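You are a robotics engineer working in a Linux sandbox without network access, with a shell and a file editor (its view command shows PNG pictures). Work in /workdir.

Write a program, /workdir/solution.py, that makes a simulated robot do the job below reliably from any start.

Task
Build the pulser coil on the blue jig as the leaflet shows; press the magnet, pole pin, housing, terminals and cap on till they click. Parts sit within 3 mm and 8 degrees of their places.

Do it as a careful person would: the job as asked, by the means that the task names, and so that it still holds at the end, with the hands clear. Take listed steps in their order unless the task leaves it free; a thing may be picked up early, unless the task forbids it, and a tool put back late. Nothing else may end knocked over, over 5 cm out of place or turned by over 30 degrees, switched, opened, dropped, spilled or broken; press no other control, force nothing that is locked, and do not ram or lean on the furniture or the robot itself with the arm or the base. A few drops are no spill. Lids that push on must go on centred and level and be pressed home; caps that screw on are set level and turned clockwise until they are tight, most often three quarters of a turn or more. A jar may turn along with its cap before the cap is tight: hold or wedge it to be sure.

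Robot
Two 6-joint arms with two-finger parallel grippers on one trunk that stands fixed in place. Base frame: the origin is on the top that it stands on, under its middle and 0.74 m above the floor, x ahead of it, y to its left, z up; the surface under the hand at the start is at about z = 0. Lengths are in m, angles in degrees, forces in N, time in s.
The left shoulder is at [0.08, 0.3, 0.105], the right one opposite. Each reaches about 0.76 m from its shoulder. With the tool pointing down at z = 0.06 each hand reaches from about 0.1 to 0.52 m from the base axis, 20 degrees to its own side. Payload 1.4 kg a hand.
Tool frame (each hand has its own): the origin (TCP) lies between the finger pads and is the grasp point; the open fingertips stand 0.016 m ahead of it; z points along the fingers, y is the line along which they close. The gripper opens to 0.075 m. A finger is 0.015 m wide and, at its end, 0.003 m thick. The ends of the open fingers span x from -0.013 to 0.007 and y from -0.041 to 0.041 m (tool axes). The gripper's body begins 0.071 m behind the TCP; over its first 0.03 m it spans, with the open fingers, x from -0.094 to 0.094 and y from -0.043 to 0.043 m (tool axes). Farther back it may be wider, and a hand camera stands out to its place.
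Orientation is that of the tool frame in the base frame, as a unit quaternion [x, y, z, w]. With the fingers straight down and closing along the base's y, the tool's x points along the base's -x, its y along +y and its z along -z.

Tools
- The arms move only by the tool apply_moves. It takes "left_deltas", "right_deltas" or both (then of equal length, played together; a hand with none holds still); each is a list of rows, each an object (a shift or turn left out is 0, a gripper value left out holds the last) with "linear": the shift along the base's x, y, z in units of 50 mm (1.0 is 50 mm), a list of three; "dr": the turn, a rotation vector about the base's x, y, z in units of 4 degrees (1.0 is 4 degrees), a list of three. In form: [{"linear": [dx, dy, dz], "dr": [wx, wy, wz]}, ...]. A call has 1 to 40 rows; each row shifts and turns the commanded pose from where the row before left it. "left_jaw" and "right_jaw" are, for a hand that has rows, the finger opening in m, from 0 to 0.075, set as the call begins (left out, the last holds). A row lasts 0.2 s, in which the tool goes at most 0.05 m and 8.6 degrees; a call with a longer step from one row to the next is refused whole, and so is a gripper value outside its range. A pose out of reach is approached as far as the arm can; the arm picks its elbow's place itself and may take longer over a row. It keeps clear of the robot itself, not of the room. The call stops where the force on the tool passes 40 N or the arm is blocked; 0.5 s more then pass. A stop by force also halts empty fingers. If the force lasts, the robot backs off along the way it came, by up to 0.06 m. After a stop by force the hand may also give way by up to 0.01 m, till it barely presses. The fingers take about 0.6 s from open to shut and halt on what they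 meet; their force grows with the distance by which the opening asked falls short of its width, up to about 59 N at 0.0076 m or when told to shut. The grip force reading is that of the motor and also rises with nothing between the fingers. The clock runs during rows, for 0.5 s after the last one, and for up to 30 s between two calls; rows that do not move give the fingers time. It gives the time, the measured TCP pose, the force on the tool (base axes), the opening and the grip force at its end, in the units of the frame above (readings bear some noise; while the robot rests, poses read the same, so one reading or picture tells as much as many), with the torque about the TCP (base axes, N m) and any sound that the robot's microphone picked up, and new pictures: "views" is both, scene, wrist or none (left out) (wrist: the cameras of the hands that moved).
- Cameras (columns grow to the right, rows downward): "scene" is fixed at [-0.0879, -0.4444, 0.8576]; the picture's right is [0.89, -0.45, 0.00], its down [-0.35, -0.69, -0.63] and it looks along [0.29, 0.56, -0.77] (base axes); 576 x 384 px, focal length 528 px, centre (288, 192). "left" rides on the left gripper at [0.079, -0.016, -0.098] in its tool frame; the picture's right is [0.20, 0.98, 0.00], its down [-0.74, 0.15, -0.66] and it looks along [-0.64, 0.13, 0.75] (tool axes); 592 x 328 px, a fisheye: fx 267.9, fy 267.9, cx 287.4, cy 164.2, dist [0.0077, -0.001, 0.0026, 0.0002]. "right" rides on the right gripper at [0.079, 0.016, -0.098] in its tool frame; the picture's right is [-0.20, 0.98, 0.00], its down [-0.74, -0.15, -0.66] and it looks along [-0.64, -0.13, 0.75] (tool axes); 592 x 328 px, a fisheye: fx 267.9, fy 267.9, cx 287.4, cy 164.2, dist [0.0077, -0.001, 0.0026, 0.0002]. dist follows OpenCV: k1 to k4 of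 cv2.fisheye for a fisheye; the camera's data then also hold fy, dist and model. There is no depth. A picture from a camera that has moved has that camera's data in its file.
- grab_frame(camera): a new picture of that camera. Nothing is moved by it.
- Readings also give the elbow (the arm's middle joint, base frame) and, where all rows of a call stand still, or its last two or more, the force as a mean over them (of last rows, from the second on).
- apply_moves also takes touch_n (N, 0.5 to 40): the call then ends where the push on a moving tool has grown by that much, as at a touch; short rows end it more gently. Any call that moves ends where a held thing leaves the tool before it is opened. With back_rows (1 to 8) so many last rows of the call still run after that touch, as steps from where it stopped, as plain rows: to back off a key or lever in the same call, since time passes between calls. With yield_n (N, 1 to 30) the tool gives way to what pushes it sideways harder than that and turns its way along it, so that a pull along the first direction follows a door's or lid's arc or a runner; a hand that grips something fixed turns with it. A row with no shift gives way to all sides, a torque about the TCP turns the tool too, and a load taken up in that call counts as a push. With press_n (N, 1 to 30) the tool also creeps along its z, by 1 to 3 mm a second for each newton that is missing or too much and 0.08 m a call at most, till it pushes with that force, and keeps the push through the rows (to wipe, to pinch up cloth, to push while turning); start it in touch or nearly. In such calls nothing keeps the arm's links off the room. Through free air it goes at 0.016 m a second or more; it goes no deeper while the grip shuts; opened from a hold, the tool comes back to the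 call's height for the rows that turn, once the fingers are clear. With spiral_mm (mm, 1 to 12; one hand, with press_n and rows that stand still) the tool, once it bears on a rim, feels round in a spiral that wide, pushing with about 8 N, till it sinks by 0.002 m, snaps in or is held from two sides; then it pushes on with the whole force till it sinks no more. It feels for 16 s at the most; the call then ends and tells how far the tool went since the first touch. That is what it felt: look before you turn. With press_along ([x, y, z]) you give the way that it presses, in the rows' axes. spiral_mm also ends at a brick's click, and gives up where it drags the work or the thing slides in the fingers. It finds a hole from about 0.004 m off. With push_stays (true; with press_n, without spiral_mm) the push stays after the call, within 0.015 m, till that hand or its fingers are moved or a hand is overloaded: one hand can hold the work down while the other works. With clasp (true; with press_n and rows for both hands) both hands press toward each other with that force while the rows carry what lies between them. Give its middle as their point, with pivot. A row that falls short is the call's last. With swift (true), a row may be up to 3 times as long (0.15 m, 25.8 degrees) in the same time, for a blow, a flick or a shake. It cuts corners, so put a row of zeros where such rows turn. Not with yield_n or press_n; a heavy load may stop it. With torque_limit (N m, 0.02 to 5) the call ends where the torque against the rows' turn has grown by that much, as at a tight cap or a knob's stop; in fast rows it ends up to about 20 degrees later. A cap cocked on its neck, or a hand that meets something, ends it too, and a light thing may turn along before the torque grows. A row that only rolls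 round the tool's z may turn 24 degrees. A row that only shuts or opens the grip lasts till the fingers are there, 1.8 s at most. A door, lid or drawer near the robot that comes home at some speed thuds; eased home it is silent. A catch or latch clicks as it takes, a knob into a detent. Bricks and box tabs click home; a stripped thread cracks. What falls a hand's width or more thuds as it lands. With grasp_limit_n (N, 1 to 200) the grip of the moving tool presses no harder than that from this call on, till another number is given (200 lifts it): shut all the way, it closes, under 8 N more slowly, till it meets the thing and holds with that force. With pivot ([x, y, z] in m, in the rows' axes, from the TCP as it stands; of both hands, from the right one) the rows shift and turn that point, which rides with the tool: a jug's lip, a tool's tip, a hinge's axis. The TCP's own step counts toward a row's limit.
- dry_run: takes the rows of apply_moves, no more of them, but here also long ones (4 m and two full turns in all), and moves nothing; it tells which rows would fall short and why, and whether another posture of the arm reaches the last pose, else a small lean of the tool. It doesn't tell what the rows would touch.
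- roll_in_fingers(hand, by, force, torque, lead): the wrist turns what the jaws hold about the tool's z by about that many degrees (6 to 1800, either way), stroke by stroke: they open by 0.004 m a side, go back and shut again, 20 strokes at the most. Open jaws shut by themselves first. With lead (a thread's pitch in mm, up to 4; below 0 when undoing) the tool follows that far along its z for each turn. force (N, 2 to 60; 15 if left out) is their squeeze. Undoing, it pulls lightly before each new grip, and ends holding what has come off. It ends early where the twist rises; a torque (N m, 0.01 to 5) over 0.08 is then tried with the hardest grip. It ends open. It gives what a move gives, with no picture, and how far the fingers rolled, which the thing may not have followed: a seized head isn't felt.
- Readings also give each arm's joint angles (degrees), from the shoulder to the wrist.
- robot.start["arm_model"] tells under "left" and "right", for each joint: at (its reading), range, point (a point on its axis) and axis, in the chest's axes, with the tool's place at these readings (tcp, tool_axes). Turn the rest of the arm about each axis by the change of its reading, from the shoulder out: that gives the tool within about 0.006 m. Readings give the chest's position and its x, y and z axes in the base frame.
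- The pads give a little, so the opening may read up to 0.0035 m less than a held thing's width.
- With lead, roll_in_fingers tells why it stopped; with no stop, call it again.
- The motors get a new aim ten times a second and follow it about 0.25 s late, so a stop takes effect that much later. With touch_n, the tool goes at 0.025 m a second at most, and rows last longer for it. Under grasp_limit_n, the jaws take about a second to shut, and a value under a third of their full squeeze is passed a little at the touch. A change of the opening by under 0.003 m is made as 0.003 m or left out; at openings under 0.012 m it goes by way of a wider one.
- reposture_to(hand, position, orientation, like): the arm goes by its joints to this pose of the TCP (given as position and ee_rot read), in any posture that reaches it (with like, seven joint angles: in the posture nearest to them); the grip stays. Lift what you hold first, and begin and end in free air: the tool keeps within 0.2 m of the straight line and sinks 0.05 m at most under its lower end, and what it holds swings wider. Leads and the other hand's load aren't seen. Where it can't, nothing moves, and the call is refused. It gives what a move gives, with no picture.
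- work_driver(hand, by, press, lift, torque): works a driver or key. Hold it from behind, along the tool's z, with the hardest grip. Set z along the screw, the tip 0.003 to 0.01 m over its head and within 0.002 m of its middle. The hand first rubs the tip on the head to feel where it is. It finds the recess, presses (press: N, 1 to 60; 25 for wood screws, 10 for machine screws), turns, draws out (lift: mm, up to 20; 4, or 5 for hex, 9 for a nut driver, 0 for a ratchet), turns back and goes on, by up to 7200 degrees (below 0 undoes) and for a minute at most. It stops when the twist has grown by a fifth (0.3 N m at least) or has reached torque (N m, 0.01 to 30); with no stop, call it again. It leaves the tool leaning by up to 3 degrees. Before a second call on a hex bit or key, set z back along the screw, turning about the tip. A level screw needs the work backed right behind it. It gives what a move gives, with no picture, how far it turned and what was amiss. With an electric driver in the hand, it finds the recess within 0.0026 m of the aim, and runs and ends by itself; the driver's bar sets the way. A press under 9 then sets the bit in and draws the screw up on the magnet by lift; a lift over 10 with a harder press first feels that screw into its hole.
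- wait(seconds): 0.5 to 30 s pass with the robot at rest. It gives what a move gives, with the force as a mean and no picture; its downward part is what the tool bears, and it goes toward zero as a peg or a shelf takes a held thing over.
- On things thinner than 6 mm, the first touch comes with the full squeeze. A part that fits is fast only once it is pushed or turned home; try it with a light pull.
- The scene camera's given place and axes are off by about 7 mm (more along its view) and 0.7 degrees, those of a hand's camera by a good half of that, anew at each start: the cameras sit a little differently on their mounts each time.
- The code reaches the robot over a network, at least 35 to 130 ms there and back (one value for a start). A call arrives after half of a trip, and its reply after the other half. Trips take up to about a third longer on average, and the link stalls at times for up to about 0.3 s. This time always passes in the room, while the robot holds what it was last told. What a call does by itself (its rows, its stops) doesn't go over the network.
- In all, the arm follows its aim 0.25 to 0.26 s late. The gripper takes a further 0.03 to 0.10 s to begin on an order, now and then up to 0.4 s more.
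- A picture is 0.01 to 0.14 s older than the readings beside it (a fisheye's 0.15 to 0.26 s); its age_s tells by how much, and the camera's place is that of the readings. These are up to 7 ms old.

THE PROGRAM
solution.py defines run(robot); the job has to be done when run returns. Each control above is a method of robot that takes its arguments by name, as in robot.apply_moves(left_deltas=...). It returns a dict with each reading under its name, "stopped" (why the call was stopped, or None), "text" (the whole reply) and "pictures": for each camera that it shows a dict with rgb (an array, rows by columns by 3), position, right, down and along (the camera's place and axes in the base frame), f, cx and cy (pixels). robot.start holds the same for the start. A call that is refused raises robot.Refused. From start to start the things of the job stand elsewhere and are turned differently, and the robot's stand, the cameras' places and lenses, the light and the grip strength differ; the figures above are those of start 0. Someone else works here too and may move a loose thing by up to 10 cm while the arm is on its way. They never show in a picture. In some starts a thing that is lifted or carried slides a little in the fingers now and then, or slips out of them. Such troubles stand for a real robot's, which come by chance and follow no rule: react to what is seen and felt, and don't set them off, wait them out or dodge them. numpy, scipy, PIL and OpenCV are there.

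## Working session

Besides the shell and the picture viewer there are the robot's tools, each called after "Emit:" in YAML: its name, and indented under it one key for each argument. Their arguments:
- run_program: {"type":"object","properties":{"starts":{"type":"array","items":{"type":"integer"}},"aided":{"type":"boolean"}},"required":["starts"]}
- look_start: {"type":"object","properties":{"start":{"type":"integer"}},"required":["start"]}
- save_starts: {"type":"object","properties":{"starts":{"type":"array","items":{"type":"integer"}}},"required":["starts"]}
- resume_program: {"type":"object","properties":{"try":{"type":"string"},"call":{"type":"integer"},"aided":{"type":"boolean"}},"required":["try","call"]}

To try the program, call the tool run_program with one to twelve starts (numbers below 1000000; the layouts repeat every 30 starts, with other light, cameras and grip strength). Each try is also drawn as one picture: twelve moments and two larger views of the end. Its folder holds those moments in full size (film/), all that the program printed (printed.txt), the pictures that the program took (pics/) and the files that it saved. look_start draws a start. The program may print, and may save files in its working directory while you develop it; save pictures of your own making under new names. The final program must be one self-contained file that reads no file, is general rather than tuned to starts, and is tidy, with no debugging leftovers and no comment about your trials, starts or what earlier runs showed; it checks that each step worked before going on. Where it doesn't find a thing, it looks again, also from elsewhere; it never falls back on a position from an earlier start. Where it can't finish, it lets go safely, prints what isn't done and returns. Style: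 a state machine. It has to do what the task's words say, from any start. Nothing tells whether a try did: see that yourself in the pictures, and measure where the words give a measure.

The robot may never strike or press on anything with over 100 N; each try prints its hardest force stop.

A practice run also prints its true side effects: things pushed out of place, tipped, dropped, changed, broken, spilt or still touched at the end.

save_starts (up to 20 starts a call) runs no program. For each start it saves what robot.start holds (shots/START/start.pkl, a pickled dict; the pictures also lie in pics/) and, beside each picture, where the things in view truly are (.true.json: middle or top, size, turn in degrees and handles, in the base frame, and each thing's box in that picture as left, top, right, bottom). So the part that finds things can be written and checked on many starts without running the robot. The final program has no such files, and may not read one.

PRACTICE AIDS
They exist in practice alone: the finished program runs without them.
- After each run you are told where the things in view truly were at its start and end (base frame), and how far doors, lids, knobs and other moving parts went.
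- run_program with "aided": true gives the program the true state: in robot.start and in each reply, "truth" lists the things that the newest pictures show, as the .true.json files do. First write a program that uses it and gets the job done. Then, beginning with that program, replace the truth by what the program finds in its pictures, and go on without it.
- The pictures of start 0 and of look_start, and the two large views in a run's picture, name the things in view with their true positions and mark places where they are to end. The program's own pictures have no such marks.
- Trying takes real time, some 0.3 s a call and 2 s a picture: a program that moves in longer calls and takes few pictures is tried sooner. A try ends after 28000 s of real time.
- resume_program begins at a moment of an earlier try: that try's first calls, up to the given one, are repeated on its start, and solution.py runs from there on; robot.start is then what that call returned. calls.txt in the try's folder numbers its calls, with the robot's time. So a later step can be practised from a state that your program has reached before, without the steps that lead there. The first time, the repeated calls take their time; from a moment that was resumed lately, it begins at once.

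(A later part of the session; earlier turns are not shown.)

```bash
cd /workdir; cat src/e_arm.py src/f_cell.py dev/hooks.py dev/e3.py
```

```text
# -------------------------------------------------------------------------------- the arms

class Setback(Exception):
    """A step didn't work out."""


class Link:
    """The robot, its latest reply and the clicks that it has heard."""

    def __init__(self, robot):
        self.robot, self.reply, self.clicks = robot, robot.start, 0

    def call(self, control, **arguments):
        try:
            reply = getattr(self.robot, control)(**arguments)
        except self.robot.Refused as refusal:
            raise Setback(f"the robot refused: {refusal}") from refusal
        self.clicks += "click" in reply["text"]
        if control == "apply_moves":
            self.reply = reply
        return reply


class Arm:
    """One arm. Its methods take and give true poses; only aim and reading are the motors' own."""

    PLAY = np.array([0.15, 0.04, 0.04, 0.2, 0.15, 0.15]) * DEG

    def __init__(self, name, link, belief):
        self.name, self.link, self.belief = name, link, belief
        self.chain = Chain(link.reply["arm_model"][name], np.array(link.reply["chest position"]))
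        self.side = np.sign(self.chain.foot[1])
        self.keys = self.offsets, self.play, self.bend = [(name, k) for k in ("offsets", "play", "bend")]
        belief.reset(self.offsets, np.array([1.2, 1.0, 1.2, 2.5, 1.2, 3.0]) * DEG)
        belief.reset(self.play, self.PLAY)
        belief.reset(self.bend, spread(1.5, 0.4))
        self.aim = self.reading
        self.joints = self.chain.solve(self.reading)
        mount = inverse(self.reading) @ View(link.reply["pictures"][name]).pose
        self.camera = Thing(belief, mount, spread(3.2, 0.25), carrier=self)
        self.fingers = Thing(belief, np.eye(4), spread(0.01, 0.01), self.finger_shape(), self)
        self.held = None

    def value(self, what):
        return np.array(self.link.reply[f"{self.name}_{what}"])

    @property
    def reading(self):
        return pose(self.value("position"), Rotation.from_quat(self.value("ee_rot")).as_matrix())

    @property
    def opening(self):
        return float(self.value("gripper_width"))

    @property
    def force(self):
        return self.value("ft_force")

    def finger_shape(self):
        return finger_shape(round(self.opening / MM, 1))

    def pose(self):
        joints = self.joints + self.belief[self.offsets] + self.belief[self.play]
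        return shifted(self.chain.forward(joints), self.belief[self.bend])

    def motor_joints(self, goal):
        joints = self.chain.solve(shifted(goal, -self.belief[self.bend]))
        return None if joints is None else joints - self.belief[self.offsets] - self.belief[self.play]

    def room(self, goal):
        return self.chain.room(self.motor_joints(goal))

    def within_reach(self, goal):
        """The goal, leaning away from the shoulder as little as the joints need."""
        axis = np.cross(unit((goal[:3, 3] - self.chain.foot) * [1, 1, 0]), UP)
        for lean in np.arange(0, 60, 2) * DEG:
            leaning = shifted(goal, np.r_[0, 0, 0, axis * lean])
            if self.room(leaning) > 2.5 * DEG:
                return leaning
        raise Setback(f"the {self.name} hand can't reach {goal[:3, 3].round(3)}")

    def aim_for(self, goal):
        joints = self.motor_joints(goal)
        if self.chain.room(joints) < 0:
            raise Setback(f"the {self.name} hand can't reach {goal[:3, 3].round(3)}")
        return self.chain.forward(joints)

    def rows(self, aims, pace):
        """The steps that lead through these aims, at most pace a row."""
        steps, last = [], self.aim
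        for aim in aims:
            step = gap(last, aim)
            count = int(max(norm(step[:3]) / pace, norm(step[3:]) / (8 * DEG))) + 1
            steps += [step / count] * count
            last = aim
        return steps

    def deltas(self, steps):
        return {f"{self.name}_deltas": [{"linear": (s[:3] / 0.05).tolist(), "dr": (s[3:] / (4 * DEG)).tolist()}
                                        for s in steps]}

    def send(self, aims, pace=0.03, rest=0, jaw=None, **options):
        """Lead the motors through these aims. False if the arm was stopped on the way."""
        steps = self.rows(aims, pace) + [np.zeros(6)] * rest
        if jaw is not None:
            options[f"{self.name}_jaw"] = float(np.clip(jaw, 0, 0.075))
        for first in range(0, len(steps), 40):
            before = self.reading
            reply = self.link.call("apply_moves", **self.deltas(steps[first:first + 40]), **options)
            self.note_motion(before)
            if reply["stopped"] or "out of reach" in reply["text"] or "now the measured" in reply["text"]:
                self.aim = self.reading
                return False
        self.aim = aims[-1] if aims else self.aim
        return True

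    def note_motion(self, before):
        """The farther the joints went, the less still holds of their play and the links' bend."""
        joints = self.chain.solve(self.reading, self.value("joint angles")[Chain.MOVING] * DEG)
        moved = gap(before, self.reading)
        way = norm(moved[:3]) + 0.15 * norm(moved[3:])
        self.belief.fade(self.play, np.exp(-0.005 - way / 0.06 - np.abs(joints - self.joints) / (1.5 * DEG)))
        self.belief.fade(self.bend, np.exp(-way / 0.5))
        self.joints = joints
        self.fingers.shape = self.finger_shape()

    def move(self, goals, **options):
        if not self.send([self.aim_for(goal) for goal in goals], **options):
            raise Setback(f"the {self.name} arm was stopped on its way")

    def nudge(self, step, **options):
        return self.send([shifted(self.aim, step)], **options)

    def settle(self, goal, within, tries=6):
        """Creep up to a nearby goal against the joints' friction."""
        for _ in range(tries):
            error = gap(self.pose(), goal)
            if norm(error[:3] * [1, 1, 0.5]) < within and norm(error[3:]) < 0.8 * DEG:
                return
            self.nudge(error * np.repeat([0.8, 0.5], 3), pace=0.004)

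    def set_jaw(self, opening, **options):
        self.send([], rest=3, jaw=opening, **options)

    def route(self, goal, height):
        """Poses that lead straight up, round the shoulder at this height, and down to the goal."""
        def polar(a):
            out = (a[:3, 3] - self.chain.foot)[:2]
            twist = turn_vector(hand_pose(0 * UP, bearing(out))[:3, :3].T @ a[:3, :3])
            return np.r_[bearing(out), norm(out), a[2, 3], twist]

        def cartesian(p):
            position = self.chain.foot + [p[1] * np.cos(p[0]), p[1] * np.sin(p[0]), p[2]]
            return hand_pose(position, p[0]) @ pose(rotation=turn(p[3:]))

        corners = np.array([polar(a) for a in (self.pose(), self.pose(), goal, goal)])
        corners[1:3, 2] = np.maximum(corners[1:3, 2], height)
        poses = []
        for a, b in zip(corners, corners[1:]):
            count = int(np.ceil(norm((b - a) * [0.3, 1, 1, 0.2, 0.2, 0.2]) / 0.026))
            poses += [cartesian(p) for p in np.linspace(a, b, count + 1)[1:]]
        return [self.within_reach(a) for a in poses[:-1]] + [goal]

    def may_pass(self, goals):
        """Whether the robot's own check lets the arm go this way."""
        aims = [self.aim] + [self.aim_for(goal) for goal in goals[::-1][::len(goals) // 40 + 1][::-1]]
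        reply = self.link.call("dry_run", **self.deltas([gap(a, b) for a, b in zip(aims, aims[1:])]))
        return "short by" not in reply["text"]


# --------------------------------------------------------------------------- the workplace

class Cell:
    """The robot at its bench, and all that it knows of both."""

    def __init__(self, robot):
        self.link, self.belief = Link(robot), Belief()
        self.arms = [Arm(name, self.link, self.belief) for name in ("right", "left")]
        self.jig = None
        self.built = []

    def photo(self, arm):
        view = View(self.link.call("grab_frame", camera=arm.name)["pictures"][arm.name])
        view.pose = arm.camera.pose()
        view.blockers = [(arm.fingers.shape, inverse(arm.camera.local()), 0.8 * MM)]
        return view

    def sight(self, arm, view, thing, least=0.4, slopes=None):
        """Look for a thing in a hand's new picture and, if it is there, learn from it."""
        def where():
            return inverse(arm.camera.pose()) @ thing.pose()

        expected = where()
        rates = self.belief.rates(where, arm.camera.keys + thing.keys)
        ray, size = expected[:3, 3], np.ptp(thing.shape.points, axis=(0, 1)).max()
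        blur = norm(ray) / view.focal[0] * 0.15
        noise = block_diag(np.eye(3) * blur ** 2 + np.outer(ray, ray) * (2.5 * blur / size) ** 2,
                           np.eye(3) * (4 * blur / size) ** 2)
        before = rates @ self.belief.cov @ rates.T + noise
        ways = np.linalg.cholesky(before).T
        back = inverse(arm.camera.pose())
        others = [t for t in (self.jig, arm.held, *self.built) if t and t is not thing]
        blockers = [(t.shape, back @ t.pose(), 0.6 * MM if t is arm.held else -0.3 * MM) for t in others]
        found = match(view, thing.shape, expected, ways,
                      [] if thing is arm.fingers else blockers + view.blockers, slopes)
        if not found or found.score < least or found.surprise > 60:
            return None
        after = ways.T @ np.linalg.solve(found.certainty + np.eye(6), ways)
        self.belief.correct(rates, before, after, gap(expected, found.place))
        view.pose = arm.camera.pose()
        return found

    def go(self, arm, goal, height=0.1, **options):
        arm.move(arm.route(goal, height), rest=1, **options)

    def park(self, arm):
        self.go(arm, arm.within_reach(hand_pose(arm.chain.foot + [0.24, 0, 0.13], 0)), 0.13)


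def blueness(view):
    logs = np.log(cv2.GaussianBlur(view.rgb, (0, 0), 1.0) + 8)
    return np.clip(logs[..., 2] - logs[..., :2].mean(-1), 0, 0.5)


import pickle, time, traceback, zlib
np.set_printoptions(precision=2, suppress=True, linewidth=170)
U = np.r_[[1e3] * 3, [57.3] * 3]
class Recorder:
    def __init__(self, robot):
        self.robot, self.start, self.Refused = robot, robot.start, robot.Refused
        self.log = [('start', {}, dict(robot.start))]; self.truth = robot.start.get('truth'); self.n = 0
    def __getattr__(self, name):
        def f(**kw):
            r = getattr(self.robot, name)(**kw)
            self.log.append((name, kw, dict(r))); self.n += 1
            if r.get('truth') and r.get('pictures'): self.truth = r['truth']
            extra = [l for l in r['text'].split('\n') if not l.startswith(('left_', 'right_', 'chest', 'clock', 'stops so far', 'pictures')) and 'joints allow' not in l]
            if extra and (name != 'dry_run' or 'short by' in r['text']) and name != 'grab_frame': dbg('    ##', name, ' | '.join(extra)[:300])
            return r
        return f
class Replay:
    class Refused(Exception): pass
    class End(BaseException): pass
    def __init__(self, path):
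        self.log = pickle.load(open(path, 'rb')); self.start = self.log[0][2]; self.i = 0
    def __getattr__(self, name):
        def f(**kw):
            self.i += 1
            if self.i >= len(self.log) or self.log[self.i][0] != name: raise Replay.End(f'{self.i} {name}')
            return self.log[self.i][2]
        return f
REC = None; LINES = []; SHOTS = []
def dbg(*a):
    LINES.append(f'[{REC.n}] ' + ' '.join(f'{x:.2f}' if isinstance(x, float) else str(x) for x in a))
def crop(im, c, half, zoom, flip=True, gamma=1.0):
    M = np.array([[1 / zoom, 0, c[0] - half], [0, 1 / zoom, c[1] - half]])
    o = cv2.warpAffine(im.astype(np.uint8), M, (int(round(2 * half * zoom)),) * 2, flags=cv2.INTER_CUBIC | cv2.WARP_INVERSE_MAP)[..., ::-1]
    if gamma != 1: o = (255 * (o / 255.) ** gamma).astype(np.uint8)
    return np.ascontiguousarray(o[::-1, ::-1] if flip else o)
NAMES = {'bracket': 'coil bracket', 'magnet': 'round magnet', 'pole pin': 'pole pin', 'bobbin': 'wound bobbin', 'housing': 'coil housing', 'terminal': 'green terminal', 'cap': 'red pole cap'}
def truth_of(kind, near):
    c = [t for t in REC.truth or [] if t['name'] == NAMES[kind.name]]
    return min(c, key=lambda t: norm(t['centre'] - near)) if c else None
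_match = match
def match(view, shape, expected, ways, blockers, *a, **k):
    m = _match(view, shape, expected, ways, blockers, *a, **k)
    view.last = (m, expected, blockers)
    return m
_photo = Cell.photo
def photo(self, arm):
    v = _photo(self, arm); v.n = REC.n
    return v
Cell.photo = photo
_sight = Cell.sight
def sight(self, arm, view, thing, *a, **k):
    r = _sight(self, arm, view, thing, *a, **k)
    m, e, bl = view.last
    name = thing.kind.name if thing.kind else 'jig' if thing is self.jig else 'fingers'
    if m:
        s = ''
        if thing.kind:
            p = thing.pose(); t = truth_of(thing.kind, p[:3, 3])
            s = f' at {(p[:3, 3] * 1e3).round(1)} tilt {np.degrees(np.arccos(np.clip(p[2, 2],-1,1))):.1f}' + (f" true {np.array(t['centre']) * 1e3} {t['tilt']}" if t else '')
        dbg(f'  {arm.name[0]} see', name, 'ok' if r else 'NO', f'sc {m.score:.2f} sh {m.share:.2f} su {m.surprise:.0f}', (gap(view.pose @ e, view.pose @ m.place) * U).round(1), s)
        SHOTS.append((REC.n, getattr(view, 'n', 0), arm.name, name, bool(r), m.score, Outline(view, thing.shape, m.place, bl).at.astype(np.float32), m.place))
    else: dbg(f'  {arm.name[0]} see', name, 'out of view')
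    return r
Cell.sight = sight
def dev_run(robot, body):
    global REC
    REC = Recorder(robot); t0 = time.time()
    try: body(REC)
    except Exception: dbg(traceback.format_exc()); print(LINES[-1][-300:])
    finally:
        dbg(f'real {time.time() - t0:.0f} s cpu {time.process_time():.0f}')
        if not isinstance(robot, Replay): pickle.dump(REC.log, open('log.pkl', 'wb'))
        pickle.dump(SHOTS, open('shots.pkl', 'wb')); open('dbg.txt', 'w').write('\n'.join(LINES) + '\n')
def grip_of(kind, yaw, lean):
    g = hand_pose((0, 0, 0), yaw, lean)
    tips = apply(g, FINGERTIP)
    low = tips[tips[:, 2].argmin()]
    mid = tips.mean(0); w = min(1, abs(lean) / (40 * DEG))
    c = mid * (1 - w) + low * w
    return shifted(g, np.r_[-c[:2], kind.bare - kind.height / 2 - low[2]])

def calibrate(c, arm):
    jig = c.jig.pose()[:3, 3]; az = bearing(jig - arm.chain.foot)
    for k, (dh, lean, z) in enumerate(((0, 10, .115), (-45, -10, .075), (-30, 25, .08), (45, 22, .11), (40, -5, .07))):
        hd = az - arm.side * dh * DEG
        back = (z - .03) * np.tan((lean + 8) * DEG) - .02
        p = np.r_[jig[:2] - back * np.array([np.cos(hd), np.sin(hd)]), z]
        c.go(arm, arm.within_reach(hand_pose(p, hd, lean * DEG)), .14 if k == 0 else 0)
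        v = c.photo(arm)
        c.sight(arm, v, arm.fingers)
        c.sight(arm, v, c.jig, .5, image_slopes(blueness(v) * 200, 1.5))
    dbg('offsets', c.belief[arm.offsets] / DEG, 'mount', c.belief[arm.camera] * U, 'jig', c.jig.pose()[:3, 3] * 1e3, bearing(c.jig.pose()[:3, 0]) / DEG)

def body(robot):
    c = Cell(robot); T = robot.start['truth']
    yp = min([t for t in T if t['name'] == 'yellow plug'], key=lambda t: t['centre'][1])['centre']
    c.jig = Thing(c.belief, pose([yp[0] - .057, yp[1] - .322, JIG_TOP], turn(UP * np.pi / 2)), spread((6, 6, .3), (.05, .05, .7)), jig_shape())
    for arm in c.arms:
        calibrate(c, arm); c.park(arm)
    used = []; last = None
    for kind, along in STEPS:
        t = [t for t in T if t['name'] == NAMES[kind.name] and t not in used][0]; used.append(t)
        part = Thing(c.belief, pose(t['centre'], turn(UP * t['yaw'] * DEG)), spread((4, 4, .5), (.2, .2, .01 if kind.round else 2)), kind.shape, kind=kind)
        def seat():
            ref = [b for b in c.built if b.kind is (HOUSING if kind in (TERMINAL, CAP) else PIN if kind is BOBBIN else BRACKET)]
            s = (ref[0] if ref else c.jig).pose() @ pose([along, 0, 0])
            return pose([*s[:2, 3], c.jig.pose()[2, 3] + kind.seat + kind.height / 2], turn(UP * bearing((ref[0] if kind is HOUSING else c.jig).pose()[:3, 0])))
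        opts = []
        for arm in c.arms:
            for lean in (0, 10, 20):
                for yaw in range(0, 360, 30 if kind.round else 180):
                    G = grip_of(kind, yaw * DEG, lean * DEG); g = part.pose() @ G
                    if min(arm.room(g), arm.room(shifted(g, UP * .04))) < 4 * DEG: continue
                    P = grip_of(kind, 0 if arm.side < 0 else np.pi, lean * DEG)
                    if arm.room(shifted(seat() @ P, UP * (kind.travel + .015))) < 3 * DEG: continue
                    q = arm.motor_joints(g)
                    opts.append((lean / 10 + abs(q[5]) + 5 * norm(g[:3, 3] - arm.chain.foot), arm, G, P, lean))
        _, arm, G, P, lean = min(opts, key=lambda o: o[0])
        dbg('=====', kind.name, arm.name, lean)
        if last and last is not arm: c.park(last)
        last = arm
        top = kind.height - kind.bare
        c.go(arm, shifted(part.pose() @ G, UP * (top + .02)), .11, jaw=kind.size[1] + .025)
        c.sight(arm, c.photo(arm), part, .3)
        arm.move([shifted(part.pose() @ G, UP * .005)], pace=.01)
        c.sight(arm, c.photo(arm), part, .3)
        arm.settle(part.pose() @ G, .0005)
        c.sight(arm, c.photo(arm), part, .3)
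        arm.settle(part.pose() @ G, .0005)
        dbg('grasp err', gap(arm.pose(), part.pose() @ G) * U, arm.force)
        rel = inverse(arm.pose()) @ part.pose()
        arm.send([], rest=7, jaw=0, grasp_limit_n=35)
        dbg('gripped', arm.opening * 1e3, arm.value('gripper_force'))
        ideal = inverse(G); e = gap(ideal, rel) * [1, 0, 1, 0, 1, 0]
        part.put(shifted(inverse(P), e), spread((.8, .3, .8), (.7, 2, .7)), arm); arm.held = part
        arm.move([shifted(arm.pose(), UP * .02)], pace=.008)
        c.sight(arm, c.photo(arm), part, .3)
        def goal(h):
            return shifted(seat(), UP * h) @ inverse(part.local())
        def look():
            v = c.photo(arm); c.sight(arm, v, part, .3); c.sight(arm, v, c.jig)
            for b in c.built:
                if b.kind in (BRACKET, HOUSING) or b is c.built[-1]: c.sight(arm, v, b, .3)
        def state(tag): dbg(tag, 'off', (gap(seat(), part.pose()) * U).round(1), 'F', arm.force, 'lag', (gap(arm.reading, arm.aim) * U).round(1), 'w', arm.opening * 1e3)
        c.go(arm, goal(kind.travel + .014), min(.115, goal(kind.travel + .03)[2, 3])); look(); state('hover')
        arm.move([goal(kind.travel + .003)], pace=.005); look(); state('near')
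        for k in range(3):
            arm.settle(goal(kind.travel + .002), .00025); look(); state('near')
            if norm(gap(seat(), part.pose())[:2]) < .0004: break
        clicks = c.link.clicks; f0 = arm.force[2]
        for k in range(50):
            e = gap(part.pose(), seat()); h = -e[2]
            load = arm.force[2] - f0
            dz = .003 if .009 < h < kind.travel - .003 or load > 5 else .001
            ok = arm.nudge(np.r_[e[:2] * (.6 if load < 3 and h > kind.travel - .002 else 0), -dz], pace=.002); state('down')
            if c.link.clicks > clicks or not ok or arm.force[2] - f0 > (28 if kind.clicks and h < .003 else 6): break
        look(); state('end')
        arm.send([shifted(arm.aim, gap(arm.aim, arm.reading) * .8)], pace=.003); state('eased')
        arm.set_jaw(kind.size[1] + .008)
        part.put(seat(), spread((.7, .7, .7), (1, 1, .01 if kind.round else 1))); arm.held = None; c.built.append(part)
        arm.move([arm.within_reach(shifted(arm.pose(), UP * .025))], pace=.008); look()
        print(kind.name, arm.name, lean, 'clicks', c.link.clicks - clicks, (gap(seat(), part.pose()) * U).round(1))
    c.park(arm)

def run(robot): dev_run(robot, body)
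```

```bash
cd /workdir; cut -c1-230 runs/007_start22/dbg.txt | grep -v "see jig\|see fingers" | head -220
```

```text
[10] offsets [-0.55 -0.2   1.28  0.93  0.7  -1.99] mount [-2.22  0.22  2.81 -0.02 -0.09  0.01] jig [285.18 -45.03  16.02] 89.94
[21] offsets [-0.07  0.26  0.63  2.91  0.51 -2.95] mount [ 6.76 -0.62 -7.3  -0.    0.35 -0.1 ] jig [279.45 -38.39  16.03] 90.17
[22] ===== bracket right 0
[24]   r see bracket ok sc 0.71 sh 1.00 su 9 [-11.1   3.1  -3.2   0.5   0.4  -0.1]  at [395.1 -82.8   5.8] tilt 0.1 true [403. -84.   6.] 0
[26]   r see bracket ok sc 0.64 sh 1.00 su 2 [-0.9  0.7 -0.   0.2 -0.3  0.1]  at [394.5 -82.8   5.8] tilt 0.1 true [403. -84.   6.] 0
[30]   r see bracket ok sc 0.63 sh 1.00 su 1 [-0.2  0.   0.2  0.2 -0.2  0. ]  at [394.3 -82.8   5.8] tilt 0.1 true [403. -84.   6.] 0
[30] grasp err [ 0.    0.08  0.34  0.14 -0.17 -0.15] [ 1.4  0.7 -0.1]
[31] gripped 28.10 30.6
[33]   r see bracket ok sc 0.60 sh 0.86 su 3 [ 0.3 -1.3 -0.1 -0.2 -0.5  0. ]  at [392.9 -85.   19.9] tilt 0.3 true [400. -85.  20.] 1
[35]   r see bracket ok sc 0.50 sh 0.86 su 1 [-0.  -0.3  0.3  0.1  0.1  0. ]  at [281.5 -38.5  44.3] tilt 0.4 true [290. -39.  44.] 0
[35] hover off [ 0.7 -0.9 19.8  0.2  0.1  0.1] F [ 0.3 -0.2 -0.3] lag [-1.4 -0.3 -1.4 -0.3  0.  -0.1] w 28.10
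[37]   r see bracket ok sc 0.52 sh 0.86 su 1 [-0.  -0.1  0.2 -0.   0.2  0.1]  at [282.1 -38.4  34.6] tilt 0.3 true [291. -38.  37.] 0
[37] near off [ 1.5  0.3 12.1  0.3  0.   0.2] F [-0.2 -0.6 -0.6] lag [-1.6 -0.3 -2.4 -0.3  0.  -0.1] w 28.10
[44]   r see bracket ok sc 0.53 sh 0.86 su 1 [-0.  -0.2  0.2 -0.  -0.  -0.1]  at [280.7 -39.   30.5] tilt 0.1 true [289. -38.  33.] 0
[44] near off [-0.2  0.3  8.2 -0.2  0.  -0.1] F [ 0.1  0.2 -0.4] lag [-0.9  1.3  1.2 -0.1 -0.3  0. ] w 28.10
[45] down off [-0.2  0.3  8.2 -0.2  0.  -0.1] F [-0.8 -0.7 -0.5] lag [-0.8  1.1  0.2 -0.1 -0.3  0. ] w 28.10
[46] down off [-0.2  0.3  7.7 -0.3  0.1 -0.1] F [-0.1  0.3 -1. ] lag [-0.7  0.9 -0.3 -0.  -0.4  0. ] w 28.10
[47] down off [ 0.2  2.1  7.7 -0.1 -0.4 -0. ] F [-0.2  0.2 -0.9] lag [-0.8 -1.  -1.3 -0.2  0.1 -0. ] w 28.10
[48] down off [ 0.6  1.2  7.1 -0.  -0.5 -0. ] F [0.9 0.4 1.6] lag [-1.3 -1.4 -1.7 -0.3  0.2 -0. ] w 28.10
[49] down off [ 0.7  1.1  6.9 -0.  -0.5 -0. ] F [0.  0.8 3.6] lag [-1.7 -2.  -2.5 -0.3  0.2 -0. ] w 28.10
[50] down off [ 0.7  1.1  7.  -0.  -0.5 -0. ] F [0.5 1.3 1.9] lag [-1.7 -2.  -3.6 -0.3  0.2 -0. ] w 28.10
[51] down off [ 0.6  1.1  6.7  0.3 -0.6 -0. ] F [-0.3  0.8  4.6] lag [-2.  -2.7 -4.4 -0.6  0.4 -0. ] w 28.10
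[52] down off [ 1.   0.7  6.6  0.3 -0.6 -0.1] F [-0.3  0.9  3.5] lag [-2.4 -2.3 -5.3 -0.6  0.4  0. ] w 28.10
[53] down off [ 0.7  0.9  6.5  0.3 -0.6 -0.1] F [1.2 1.  4.7] lag [-2.1 -2.5 -6.2 -0.6  0.4  0. ] w 28.10
[54] down off [ 1.   0.8  6.3  0.3 -0.6 -0.1] F [1.1 1.8 6.1] lag [-2.4 -2.4 -9.  -0.6  0.4  0. ] w 28.10
[55]   r see bracket ok sc 0.54 sh 0.86 su 0 [ 0.  -0.   0.1 -0.1  0.  -0. ]  at [281.5 -38.1  28.5] tilt 0.7 true [290. -38.  31.] 0
[55] end off [ 0.9  0.5  6.6  0.2 -0.5 -0.1] F [1.1 1.8 6.1] lag [-2.4 -2.4 -9.  -0.6  0.4  0. ] w 28.10
[56] eased off [ 1.1  0.4  7.1  0.2 -0.5 -0.1] F [1.1 1.5 2. ] lag [-0.7 -0.4 -2.3 -0.1  0.1  0. ] w 28.10
[59]   r see bracket ok sc 0.63 sh 1.00 su 46 [ 1.6  0.8  6.9  0.7 -0.8 -0.2]  at [280.7 -38.8  25.4] tilt 0.9 true [290. -38.  31.] 0
[59]   r see bracket ok sc 0.64 sh 1.00 su 5 [-0.1 -0.6  1.1 -0.  -0.1 -0. ]  at [280.6 -38.7  26.5] tilt 1.0 true [290. -38.  31.] 0
[59] ===== magnet left 0
[62]   l see magnet ok sc 0.58 sh 1.00 su 9 [-11.2   1.1  -1.2  -2.5  -0.5  -0. ]  at [430.1  49.5   4.9] tilt 0.0 true [439.  48.   5.] 0
[64]   l see magnet ok sc 0.36 sh 1.00 su 3 [-1.  -2.  -1.7 -1.5 -0.1 -0.1]  at [429.6  49.    4.9] tilt 0.1 true [439.  48.   5.] 0
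[71]   l see magnet ok sc 0.47 sh 1.00 su 6 [ 0.  -3.5 -4.9 -1.4 -0.  -0. ]  at [429.5  48.3   4.8] tilt 0.1 true [439.  48.   5.] 0
[77] grasp err [-0.1  -0.54 -3.03 -0.11  0.43  0.01] [-1.8  2.5  9.5]
[78] gripped 12.50 28.9
[80]   l see magnet ok sc 0.76 sh 0.34 su 6 [ 0.6 -2.3 -1.7  4.3  0.6 -0. ]  at [428.2  48.8  25. ] tilt 2.9 true [438.  46.  24.] 0
[82]   l see magnet ok sc 0.52 sh 0.34 su 1 [ 0.2 -1.2 -1.7  0.4 -0.5 -0. ]  at [281.2 -38.   45.3] tilt 0.5 true [293. -39.  43.] 2
[82]   l see bracket ok sc 0.57 sh 0.70 su 45 [-0.8  2.6  1.4 -1.1 -0.7  0.5]  at [280.5 -38.3  25.9] tilt 1.0 true [290. -38.  31.] 0
[82] hover off [ 1.7  0.4 12.2  2.1  0.3 -0.1] F [ 0.5 -1.4  0. ] lag [-1.3 -0.8  0.6 -0.3 -0.2  0.2] w 12.50
[84]   l see magnet ok sc 0.50 sh 0.20 su 1 [ 0.2 -1.  -1.4  0.1 -0.4 -0. ]  at [281.4 -38.5  34.8] tilt 0.4 true [291. -39.  37.] 4
[84]   l see bracket ok sc 0.40 sh 0.67 su 37 [-0.7  0.3 -0.8 -0.3  0.2  0.6]  at [280.5 -38.3  25.6] tilt 1.0 true [290. -40.  22.] 0
[84] near off [ 0.6  1.   7.6  0.6 -0.3 -0.1] F [ 0.9 -1.7  0.5] lag [-0.6 -0.4  1.1 -0.4  0.1  0. ] w 12.50
[91]   l see magnet ok sc 0.69 sh 0.20 su 1 [ 0.1 -0.9 -1.2  0.5 -0.3 -0. ]  at [280.5 -38.2  34.3] tilt 0.1 true [289. -40.  37.] 4
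[91]   l see bracket ok sc 0.38 sh 0.66 su 24 [-0.5 -0.  -0.8 -0.4 -0.1  0.3]  at [280.5 -38.3  25.4] tilt 1.1 true [290. -40.  22.] 0
[91] near off [-1.4  0.1  6.7  0.2  0.2  0.1] F [ 0.6 -1.7 -0.1] lag [ 1.8  0.1  3.1 -0.1 -0.4 -0.1] w 12.50
[98]   l see magnet ok sc 0.56 sh 0.20 su 1 [ 0.1 -0.9 -1.2  0.3 -0.7  0. ]  at [281.5 -37.8  34.4] tilt 0.1 true [292. -39.  37.] 5
[98]   l see bracket ok sc 0.35 sh 0.64 su 14 [-0.3  0.1 -0.7 -0.3  0.   0.2]  at [280.5 -38.3  25.3] tilt 1.1 true [290. -40.  22.] 0
[98] near off [ 1.2  1.3  6.8  0.2 -0.2  0.1] F [ 0.   0.  -0.8] lag [ 0.   0.6  1.6  0.2 -0.3  0.2] w 12.50
[105]   l see magnet ok sc 0.60 sh 0.20 su 1 [ 0.1 -0.5 -0.8 -0.4 -0.4  0. ]  at [279.9 -39.5  35.8] tilt 0.3 true [291. -40.  39.] 5
[105]   l see bracket ok sc 0.36 sh 0.71 su 14 [-0.3  0.1 -0.7 -0.4  0.2  0.1]  at [280.5 -38.4  25.2] tilt 1.1 true [290. -40.  22.] 0
[105] near off [ 0.6 -0.1  8.2 -0.1 -0.3  0.2] F [ 0.5  0.6 -0.7] lag [ 0.3  0.7 -0.3  0.2  0.2  0. ] w 12.50
[106] down off [ 0.9 -0.   8.2 -0.2 -0.3  0.4] F [ 0.4 -0.7  0.5] lag [-0.5  0.6 -1.3  0.3  0.1 -0.2] w 12.50
[107] down off [ 0.6  0.7  6.1 -0.2 -0.2  0.3] F [ 0.7 -0.3  0. ] lag [-0.7 -0.2 -0.2  0.2  0.1 -0.1] w 12.50
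[108] down off [ 0.4  0.   5.5 -0.1 -0.3  0.3] F [-0.6  0.5  0. ] lag [-0.9 -0.  -0.6  0.1  0.1 -0.1] w 12.50
[109] down off [-0.6 -0.3  4.5 -0.2 -0.2  0.2] F [0.4 0.  0. ] lag [-0.2  0.1 -0.6  0.2  0.1 -0.1] w 12.50
[110] down off [ 0.9 -0.1  3.9 -0.3 -0.3  0.3] F [ 1.8 -2.7  0.3] lag [-1.4  0.  -1.1  0.3  0.1 -0.2] w 12.50
[111] down off [-0.7 -0.5  3.1 -0.3 -0.3  0.1] F [ 0.8 -1.9  0.9] lag [-0.4  0.4 -1.2  0.3  0.2  0. ] w 12.50
[112] down off [-0.3  0.1  1.5 -0.3 -0.2  0.2] F [-0.1 -0.7  0. ] lag [-0.5  0.1 -0.6  0.2  0.1 -0.1] w 12.50
[113] down off [-0.6  0.  -0.3 -0.3 -0.2  0.2] F [ 0.2 -1.7  0.8] lag [-0.2  0.1  0.2  0.2  0.1 -0.1] w 12.50
[114] down off [-0.7 -0.2 -0.5 -0.2 -0.3  0.1] F [ 0.7 -0.7  0.2] lag [-0.1  0.4 -0.6  0.2  0.2  0. ] w 12.50
[115] down off [-0.9 -0.3 -1.3 -0.4 -0.3  0.1] F [0.8 0.  1.5] lag [ 0.1  0.4 -0.8  0.3  0.2  0. ] w 12.50
[116]     ## apply_moves heard: snap
[116] down off [-0.9 -0.3 -1.8 -0.4 -0.3  0.1] F [0.8 0.  0.8] lag [ 0.1  0.4 -1.3  0.3  0.2  0. ] w 12.50
[117] down off [-1.1 -0.4 -1.6 -0.4 -0.3  0.1] F [ 1.1 -2.4  3.3] lag [ 0.3  0.5 -2.5  0.3  0.2  0. ] w 12.50
[118] down off [-1.1 -0.5 -1.8 -0.5 -0.4  0.1] F [ 0.5 -2.2  1.9] lag [ 0.4  0.5 -3.4  0.4  0.2  0. ] w 12.50
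[119] down off [-0.6 -0.2 -2.1 -0.4 -0.3  0.3] F [ 1.  -1.3  1.8] lag [-0.2  0.2 -4.   0.3  0.1 -0.2] w 12.50
[120] down off [-0.2 -0.  -2.7 -0.5 -0.4  0.3] F [-0.9  1.3  2.2] lag [-0.6 -0.  -4.5  0.4  0.2 -0.2] w 12.50
[121] down off [-0.3 -0.2 -2.6 -0.5 -0.4  0.3] F [ 1.5 -0.8  3.6] lag [-0.5  0.2 -5.6  0.4  0.2 -0.2] w 12.50
[122] down off [-0.6 -0.4 -2.6 -0.5 -0.4  0.1] F [-0.7 -0.6  4.2] lag [-0.2  0.4 -6.6  0.4  0.2  0. ] w 12.50
[123] down off [-0.9 -0.7 -2.5 -0.6 -0.5  0.1] F [ 2.1 -0.8  4.9] lag [ 0.1  0.6 -7.7  0.5  0.3 -0. ] w 12.50
[124] down off [ 0.3  0.3 -2.8 -0.6 -0.5  0.3] F [ 0.9 -2.5  5.8] lag [ -1.2  -0.4 -10.4   0.6   0.4  -0.2] w 12.50
[125] down off [-0.6 -0.7 -2.9 -0.7 -0.6  0.3] F [ 0.4 -0.7  6.2] lag [ -0.2   0.5 -13.3   0.6   0.5  -0.2] w 12.50
[126] down off [-0.4 -0.7 -3.1 -0.7 -0.6  0.3] F [ 0.4 -0.1  6.9] lag [ -0.4   0.5 -16.1   0.6   0.5  -0.2] w 12.50
[127] down off [-0.7 -0.8 -3.3 -1.  -0.7  0.2] F [-0.4 -0.3  7.8] lag [ -0.1   0.5 -18.9   0.9   0.6  -0.1] w 12.50
[128] down off [ 0.6  0.1 -3.3 -1.2 -0.9  0.4] F [ 0.  -1.6 10.8] lag [ -1.4  -0.4 -22.    1.    0.7  -0.3] w 12.50
[129] down off [-0.1 -0.4 -3.7 -1.2 -1.   0.3] F [-0.1  0.4 11. ] lag [ -0.7  -0.  -24.6   1.1   0.8  -0.2] w 12.50
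[130] down off [-0.9 -0.8 -3.7 -1.6 -1.1  0.2] F [ 0.4 -1.2 12.7] lag [  0.1   0.3 -27.7   1.5   0.9  -0.1] w 12.50
[131] down off [-0.8 -0.9 -4.2 -1.6 -1.1  0.2] F [-0.5  1.3 12.3] lag [ -0.    0.4 -30.2   1.5   0.9  -0.1] w 12.50
[132] down off [-0.8 -0.7 -4.4 -1.6 -1.2  0.2] F [-0.4  0.4 15. ] lag [  0.1   0.2 -33.    1.5   1.1  -0.1] w 12.50
[133] down off [-0.4 -0.5 -4.6 -1.9 -1.3  0.2] F [-0.7  1.1 15.8] lag [ -0.3  -0.1 -35.8   1.8   1.2  -0.1] w 12.50
[134] down off [-0.8 -0.8 -4.8 -2.  -1.2  0.2] F [-1.5  0.5 17.1] lag [ -0.    0.2 -38.6   1.8   1.1  -0.1] w 12.70
[135] down off [-1.3 -1.2 -4.9 -2.2 -1.5  0.1] F [-1.   1.2 18.3] lag [  0.6   0.5 -41.5   2.1   1.3  -0.1] w 12.50
[136] down off [-0.5 -1.  -5.2 -2.2 -1.5  0.3] F [-1.3  0.8 18.9] lag [ -0.2   0.3 -44.2   2.1   1.3  -0.2] w 12.70
[137] down off [-0.4 -0.9 -5.5 -2.4 -1.6  0.3] F [-2.   1.1 20.8] lag [ -0.3   0.2 -47.    2.2   1.5  -0.2] w 12.70
[138] down off [-0.5 -1.1 -5.7 -2.4 -1.6  0.3] F [-1.3  0.  20.5] lag [ -0.2   0.4 -49.8   2.2   1.5  -0.2] w 12.70
[139] down off [-0.4 -1.  -5.8 -2.5 -1.7  0.3] F [-0.7  1.5 21.3] lag [ -0.3   0.3 -52.7   2.3   1.6  -0.2] w 12.70
[140] down off [-0.4 -1.1 -6.1 -2.7 -1.8  0.3] F [-1.4  2.  22.1] lag [ -0.2   0.3 -55.4   2.6   1.7  -0.3] w 12.70
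[141] down off [-0.4 -1.2 -6.3 -2.9 -2.   0.3] F [-1.4  1.9 24.2] lag [ -0.2   0.3 -58.2   2.7   1.8  -0.3] w 12.70
[142] down off [-0.4 -1.3 -6.6 -2.9 -2.   0.2] F [-1.9  2.4 25.9] lag [ -0.2   0.4 -61.    2.7   1.8  -0.2] w 12.70
[143] down off [-0.4 -1.2 -6.8 -2.9 -2.   0.3] F [-1.3  2.5 27.8] lag [ -0.2   0.3 -63.7   2.7   1.8  -0.3] w 12.70
[144]   l see magnet out of view
[144]   l see bracket ok sc 0.42 sh 0.67 su 22 [-0.1 -1.1 -1.8 -0.4 -0.1  0.1]  at [280.6 -38.5  25.1] tilt 1.1 true [290. -40.  22.] 0
[144] end off [ 0.3 -4.3 -2.6 -3.2 -2.3  0.2] F [-1.3  2.5 27.8] lag [ -0.2   0.3 -63.7   2.7   1.8  -0.3] w 12.70
[145] eased off [ 0.  -3.8  0.8 -3.6 -2.7  0.1] F [-0.3  0.5  5.4] lag [  0.3  -0.1 -16.5   1.    0.9  -0. ] w 12.70
[148]   l see magnet ok sc 0.54 sh 0.60 su 10 [-0.8 -3.4  2.9 -0.4 -0.1 -0.2]  at [280.4 -39.3  28.6] tilt 0.0 true [290. -40.  28.] 0
[148]   l see bracket ok sc 0.36 sh 0.87 su 53 [-1.1 -0.1 -0.7 -0.2 -0.7  0.1]  at [280.5 -38.6  25. ] tilt 1.3 true [290. -40.  22.] 0
[148]   l see magnet ok sc 0.52 sh 0.54 su 0 [ 0.   0.2  0.3 -0.2  0.   0. ]  at [280.6 -38.3  27.8] tilt 0.1 true [290. -40.  28.] 0
[148] ===== pole pin left 0
[150]   l see pole pin ok sc 0.56 sh 1.00 su 9 [-10.2   4.4  -2.1   1.2   0.3  -0. ]  at [378.3 118.5  21.8] tilt 0.0 true [387. 115.  22.] 0
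[152]   l see pole pin ok sc 0.53 sh 1.00 su 7 [-1.8 -2.2 -0.8  1.   0.1 -0.1]  at [377.6 117.4  21.8] tilt 0.1 true [387. 115.  22.] 0
[158]   l see pole pin ok sc 0.54 sh 1.00 su 1 [-0.2 -0.  -0.5  0.9 -0.  -0. ]  at [377.6 117.3  21.8] tilt 0.1 true [387. 115.  22.] 0
[160] grasp err [-0.1  -0.   -0.05 -0.    0.02  0.07] [-2.4  1.6  0.4]
[161] gripped 5.90 33.4
[163]   l see pole pin ok sc 0.77 sh 0.21 su 1 [ 0.6 -0.1  0.3  0.6  0.  -0. ]  at [376.6 117.7  36.7] tilt 1.3 true [386. 115.  37.] 1
[165]   l see pole pin ok sc 0.72 sh 0.23 su 0 [ 0.  -0.   0.1  0.9 -0.1  0. ]  at [278.4 -39.5  63. ] tilt 0.5 true [288. -40.  62.] 1
[165]   l see bracket NO sc 0.65 sh 0.76 su 82 [-1.   0.1 -2.5 -1.4 -1.   0. ]  at [280.6 -38.6  25.1] tilt 1.2 true [290. -40.  22.] 0
[165]   l see magnet ok sc 0.37 sh 0.35 su 0 [ 0.  -0.4 -0.9 -0.5 -0.2  0. ]  at [280.6 -38.3  27.8] tilt 0.2 true [290. -40.  28.] 0
[165] hover off [-1.9 -0.8 15.   1.  -0.4  0.5] F [-0.1  0.2 -0.9] lag [ 0.9  0.5 -4.   0.3  0.2 -0.4] w 5.90
[167]   l see pole pin ok sc 0.72 sh 0.25 su 0 [-0.   0.   0.2  0.7  0.1  0. ]  at [278.8 -39.5  48. ] tilt 1.2 true [288. -40.  49.] 1
[167]   l see bracket ok sc 0.40 sh 0.73 su 30 [-0.9  0.6  1.2  0.2 -0.1  0.4]  at [280.6 -38.6  25.1] tilt 1.2 true [290. -40.  22.] 0
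[167]   l see magnet out of view
[167] near off [-2.3 -1.2  1.7  1.4  0.5 -0.4] F [0.5 0.  0.4] lag [ 1.8  0.8  0.7 -0.6 -0.3  0.1] w 5.90
[174]   l see pole pin ok sc 0.73 sh 0.25 su 0 [-0.  -0.   0.1  0.5  0.   0. ]  at [281.  -38.6  47. ] tilt 0.4 true [290. -39.  48.] 2
[174]   l see bracket ok sc 0.40 sh 0.75 su 15 [-0.4 -0.5 -1.1 -0.2  0.  -0.2]  at [280.5 -38.6  25. ] tilt 1.2 true [290. -40.  22.] 0
[174]   l see magnet out of view
[174] near off [0.5 0.7 2.  0.7 0.3 0.1] F [ 0.1 -1.   0.4] lag [-0.2  1.8  3.1 -0.3 -0.2 -0. ] w 5.90
[181]   l see pole pin ok sc 0.71 sh 0.26 su 1 [-0.1 -0.1 -0.2 -0.5  0.  -0. ]  at [279.9 -38.3  49. ] tilt 0.5 true [290. -39.  51.] 3
[181]   l see bracket ok sc 0.39 sh 0.77 su 39 [-0.8  1.2  0.7 -0.3  0.2  0.2]  at [280.5 -38.5  25. ] tilt 1.2 true [290. -39.  22.] 0
[181]   l see magnet ok sc 0.69 sh 0.23 su 1 [-0.3  0.8  1.1 -0.1 -0.9 -0. ]  at [280.6 -38.3  27.8] tilt 0.1 true [290. -39.  28.] 0
[181] near off [ 0.5  0.4  3.2 -0.1 -0.4 -0. ] F [ 0.4 -0.4  0. ] lag [ 1.5 -1.  -1.4  0.1  0.1  0. ] w 5.90
[188]   l see pole pin ok sc 0.73 sh 0.30 su 0 [-0.  -0.1 -0.2 -0.3  0.  -0. ]  at [281.  -39.   46.8] tilt 0.3 true [290. -39.  49.] 3
[188]   l see bracket ok sc 0.39 sh 0.75 su 17 [-0.3  0.5  0.1 -0.3  0.4  0.6]  at [280.5 -38.6  25. ] tilt 1.2 true [290. -40.  22.] 0
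[188]   l see magnet out of view
[188] near off [-0.1 -0.4  1.3 -0.1 -0.1 -0.1] F [ 0.2 -0.5  0. ] lag [-0.6 -0.3  0.3  0.3  0.3  0. ] w 5.90
[189] down off [-0.4 -0.1  0.1 -0.1 -0.1 -0.1] F [ 1.2 -1.1  2. ] lag [-0.2 -0.5  0.5  0.3  0.3  0. ] w 5.90
[190] down off [-0.2 -0.  -0.2 -0.1 -0.1 -0.1] F [0.4 0.2 1.1] lag [-0.1 -0.5 -0.2  0.3  0.3  0. ] w 5.90
[191] down off [-0.3 -0.  -0.1 -0.1 -0.1 -0.1] F [-0.5 -0.1  0.7] lag [ 0.1 -0.5 -1.3  0.3  0.3  0. ] w 5.90
[192] down off [-0.4 -0.1 -0.2 -0.1 -0.2 -0.1] F [ 0.7 -0.3  1.2] lag [ 0.4 -0.4 -2.2  0.3  0.3  0. ] w 5.90
[193] down off [ 0.3 -0.1 -0.1 -0.2 -0.1 -0.1] F [ 0.6 -0.9  1.8] lag [-0.1 -0.3 -3.3  0.3  0.3  0. ] w 5.90
[194] down off [ 0.1 -0.4 -0.5 -0.2 -0.2 -0.1] F [0.3 0.1 2.9] lag [-0.1 -0.  -3.9  0.3  0.3  0. ] w 5.90
[195] down off [-1.  -0.7 -0.5 -0.2 -0.2 -0.3] F [-1.5  2.1  0.4] lag [ 1.1  0.5 -4.9  0.3  0.3  0.2] w 5.90
[196] down off [ 0.4  0.1 -0.6 -0.3 -0.1 -0.1] F [0.  1.3 1.8] lag [ 0.2  0.1 -5.8  0.3  0.2  0. ] w 5.90
[197] down off [-0.1 -0.3 -0.6 -0.3 -0.1 -0.1] F [ 1.2 -1.8  2.7] lag [ 0.4  0.4 -6.8  0.3  0.2  0. ] w 5.90
[198] down off [ 0.  -0.3 -0.7 -0.3 -0.1 -0.1] F [0.3 0.1 3.7] lag [ 0.4  0.6 -7.7  0.3  0.2  0. ] w 5.90
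[199] down off [ 0.5 -0.  -0.6 -0.3 -0.2 -0.1] F [ 0.  -2.4  5.5] lag [-0.1  0.3 -8.8  0.3  0.4  0. ] w 5.90
[200] down off [ 0.5 -0.2 -1.1 -0.4 -0.1 -0.1] F [-0.1 -1.   5.7] lag [ -0.1   0.4 -11.3   0.4   0.3   0. ] w 5.90
[201] down off [ 0.3 -0.4 -1.1 -0.4 -0.1 -0.1] F [ 1.2 -1.7  8. ] lag [  0.1   0.6 -14.3   0.4   0.3   0. ] w 5.90
[202] down off [ 0.5 -0.3 -1.2 -0.9 -0.5 -0.1] F [-0.5 -1.9  8.1] lag [  0.    0.3 -17.3   0.9   0.6  -0. ] w 5.90
[203] down off [ 0.4 -0.4 -1.6 -1.  -0.7 -0.1] F [ 0.  -0.3  9. ] lag [  0.2   0.4 -19.9   1.    0.8  -0. ] w 5.90
[204] down off [ 0.4 -0.3 -2.1 -1.2 -0.7  0. ] F [ 0.1 -0.8  9.2] lag [  0.1   0.3 -22.5   1.2   0.8  -0.1] w 5.90
[205] down off [ 0.5 -0.4 -2.3 -1.3 -0.7  0. ] F [-0.6 -0.9 10.1] lag [  0.1   0.3 -25.3   1.3   0.9  -0.1] w 5.90
[206] down off [ 0.3 -0.6 -2.6 -1.6 -0.9 -0.1] F [-0.7  0.4 11.6] lag [  0.3   0.5 -28.    1.6   1.    0.1] w 5.90
[207]     ## apply_moves heard: snap
[207] down off [ 0.1 -0.5 -3.5 -1.6 -0.9 -0.1] F [-0.8 -1.7 12.7] lag [  0.5   0.4 -30.1   1.6   1.    0.1] w 5.90
[208] down off [ 0.1 -0.5 -3.7 -1.6 -0.9 -0.1] F [-0.5  0.1 13.7] lag [  0.5   0.4 -32.9   1.6   1.    0.1] w 5.90
[209] down off [ 0.1 -0.4 -4.  -1.8 -1.1 -0.1] F [-0.9  0.7 15. ] lag [  0.5   0.2 -35.7   1.8   1.2   0. ] w 5.90
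[210] down off [ 0.1 -0.5 -4.2 -1.8 -1.1 -0.1] F [-0.9  0.5 16.3] lag [  0.5   0.3 -38.5   1.8   1.2   0. ] w 5.90
[211] down off [ 0.1 -0.5 -4.3 -2.1 -1.4 -0. ] F [-0.7 -0.1 17.1] lag [  0.6   0.3 -41.4   2.1   1.5  -0.1] w 5.90
[212] down off [ 0.  -0.5 -4.6 -2.3 -1.6 -0. ] F [-0.5 -0.1 18.4] lag [  0.7   0.2 -44.2   2.2   1.7  -0.1] w 5.90
[213] down off [ 0.4 -0.4 -4.7 -2.5 -1.5 -0. ] F [-1.4  1.6 18.2] lag [  0.3   0.1 -47.1   2.5   1.6  -0.1] w 5.90
[214] down off [ 0.3 -0.5 -4.7 -2.5 -1.6 -0. ] F [-1.  1. 20.] lag [  0.4   0.2 -50.1   2.4   1.7  -0.1] w 5.90
[215] down off [-0.1 -0.7 -4.9 -2.7 -1.7 -0. ] F [-1.9  1.  21.3] lag [  0.8   0.4 -52.9   2.7   1.8  -0.1] w 5.90
[216] down off [ 0.1 -0.7 -5.2 -2.7 -1.7 -0. ] F [-2.4  0.2 22.4] lag [  0.6   0.4 -55.6   2.7   1.8  -0.1] w 5.90
[217] down off [ 0.  -0.8 -5.3 -2.8 -1.8 -0. ] F [-1.5  0.4 23.9] lag [  0.7   0.4 -58.5   2.7   1.9  -0.1] w 5.90
[218] down off [ 0.1 -0.7 -5.5 -2.8 -1.9 -0. ] F [-2.4  1.6 23.9] lag [  0.7   0.3 -61.3   2.7   2.   -0.1] w 5.90
[219] down off [-0.  -0.8 -5.9 -3.1 -2.1  0.1] F [-2.4  1.  25.5] lag [  0.8   0.4 -64.    3.1   2.2  -0.2] w 5.90
[220] down off [-0.3 -0.6 -7.  -3.  -2.   0.1] F [-3.1  1.8 25.6] lag [  1.1   0.2 -65.9   3.    2.1  -0.2] w 5.90
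[221] down off [-0.8  0.2 -8.1 -3.  -2.   0.1] F [-2.9  2.  27.4] lag [  1.6  -0.6 -67.8   3.    2.1  -0.2] w 5.90
[222] down off [-0.3 -1.  -7.9 -3.2 -2.2 -0.1] F [-4.   1.6 27.3] lag [  1.1   0.6 -71.    3.1   2.3  -0. ] w 5.90
[223] down off [  0.   -1.3 -10.3  -3.1  -2.1   0.1] F [-2.8  2.  28.4] lag [  0.7   0.9 -71.6   3.1   2.2  -0.2] w 5.90
[224]   l see pole pin out of view
[224]   l see bracket ok sc 0.34 sh 0.73 su 12 [ 0.1 -0.1 -0.8 -0.5 -0.   0.4]  at [280.6 -38.7  24.9] tilt 1.3 true [290. -40.  22.] 0
[224]   l see magnet out of view
[224] end off [ 0.1 -0.3 -5.8 -3.  -2.5 -0.1] F [-2.8  2.  28.4] lag [  0.7   0.9 -71.6   3.1   2.2  -0.2] w 5.90
[225] eased off [ 0.4 -0.3 -1.5 -3.5 -2.9 -0. ] F [-1.3  1.1  5.6] lag [ -0.1  -0.  -19.2   1.2   0.9  -0.1] w 5.90
[228]   l see pole pin ok sc 0.34 sh 0.85 su 1 [ 0.3 -0.3 -1.3 -1.  -0.2  0. ]  at [280.6 -38.6  45.2] tilt 0.6 true [290. -40.  46.] 0
[228]   l see bracket ok sc 0.42 sh 0.86 su 2 [ 0.1 -0.5 -0.9  0.  -0.1 -0. ]  at [281.1 -39.2  25.1] tilt 1.3 true [290. -40.  22.] 0
[228]   l see pole pin ok sc 0.34 sh 0.75 su 1 [ 0.1 -0.6 -0.9 -0.7 -0.1 -0. ]  at [279.4 -37.4  43.8] tilt 1.1 true [290. -40.  46.] 0
[228] ===== bobbin left 0
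[230]   l see bobbin ok sc 0.78 sh 1.00 su 6 [-9.8  2.4  1.5  0.8  0.5 -0. ]  at [143.4 194.4   7. ] tilt 0.0 true [151. 193.   7.] 0
[231]     ## apply_moves left hand out of reach, approached as far as the arm can: row 3 (row 3: the arm would meet the robot's body; short by 0.006 m and 0.0 degrees)
[231] Traceback (most recent call last):
  File "solution.py", line 840, in dev_run
    try: body(REC)
         ~~~~^^^^^
  File "solution.py", line 897, in body
    arm.move([shifted(part.pose() @ G, UP * .005)], pace=.01)
    ~~~~~~~~^^^^^^^^^^^^^^^^^^^^^^^^^^^^^^^^^^^^^^^^^^^^^^^^^
  File "solution.py", line 677, in move
    raise Setback(f"the {self.name} arm was stopped on its way")
<run_path>.Setback: the left arm was stopped on its way

[231] real 361 s cpu 11
```

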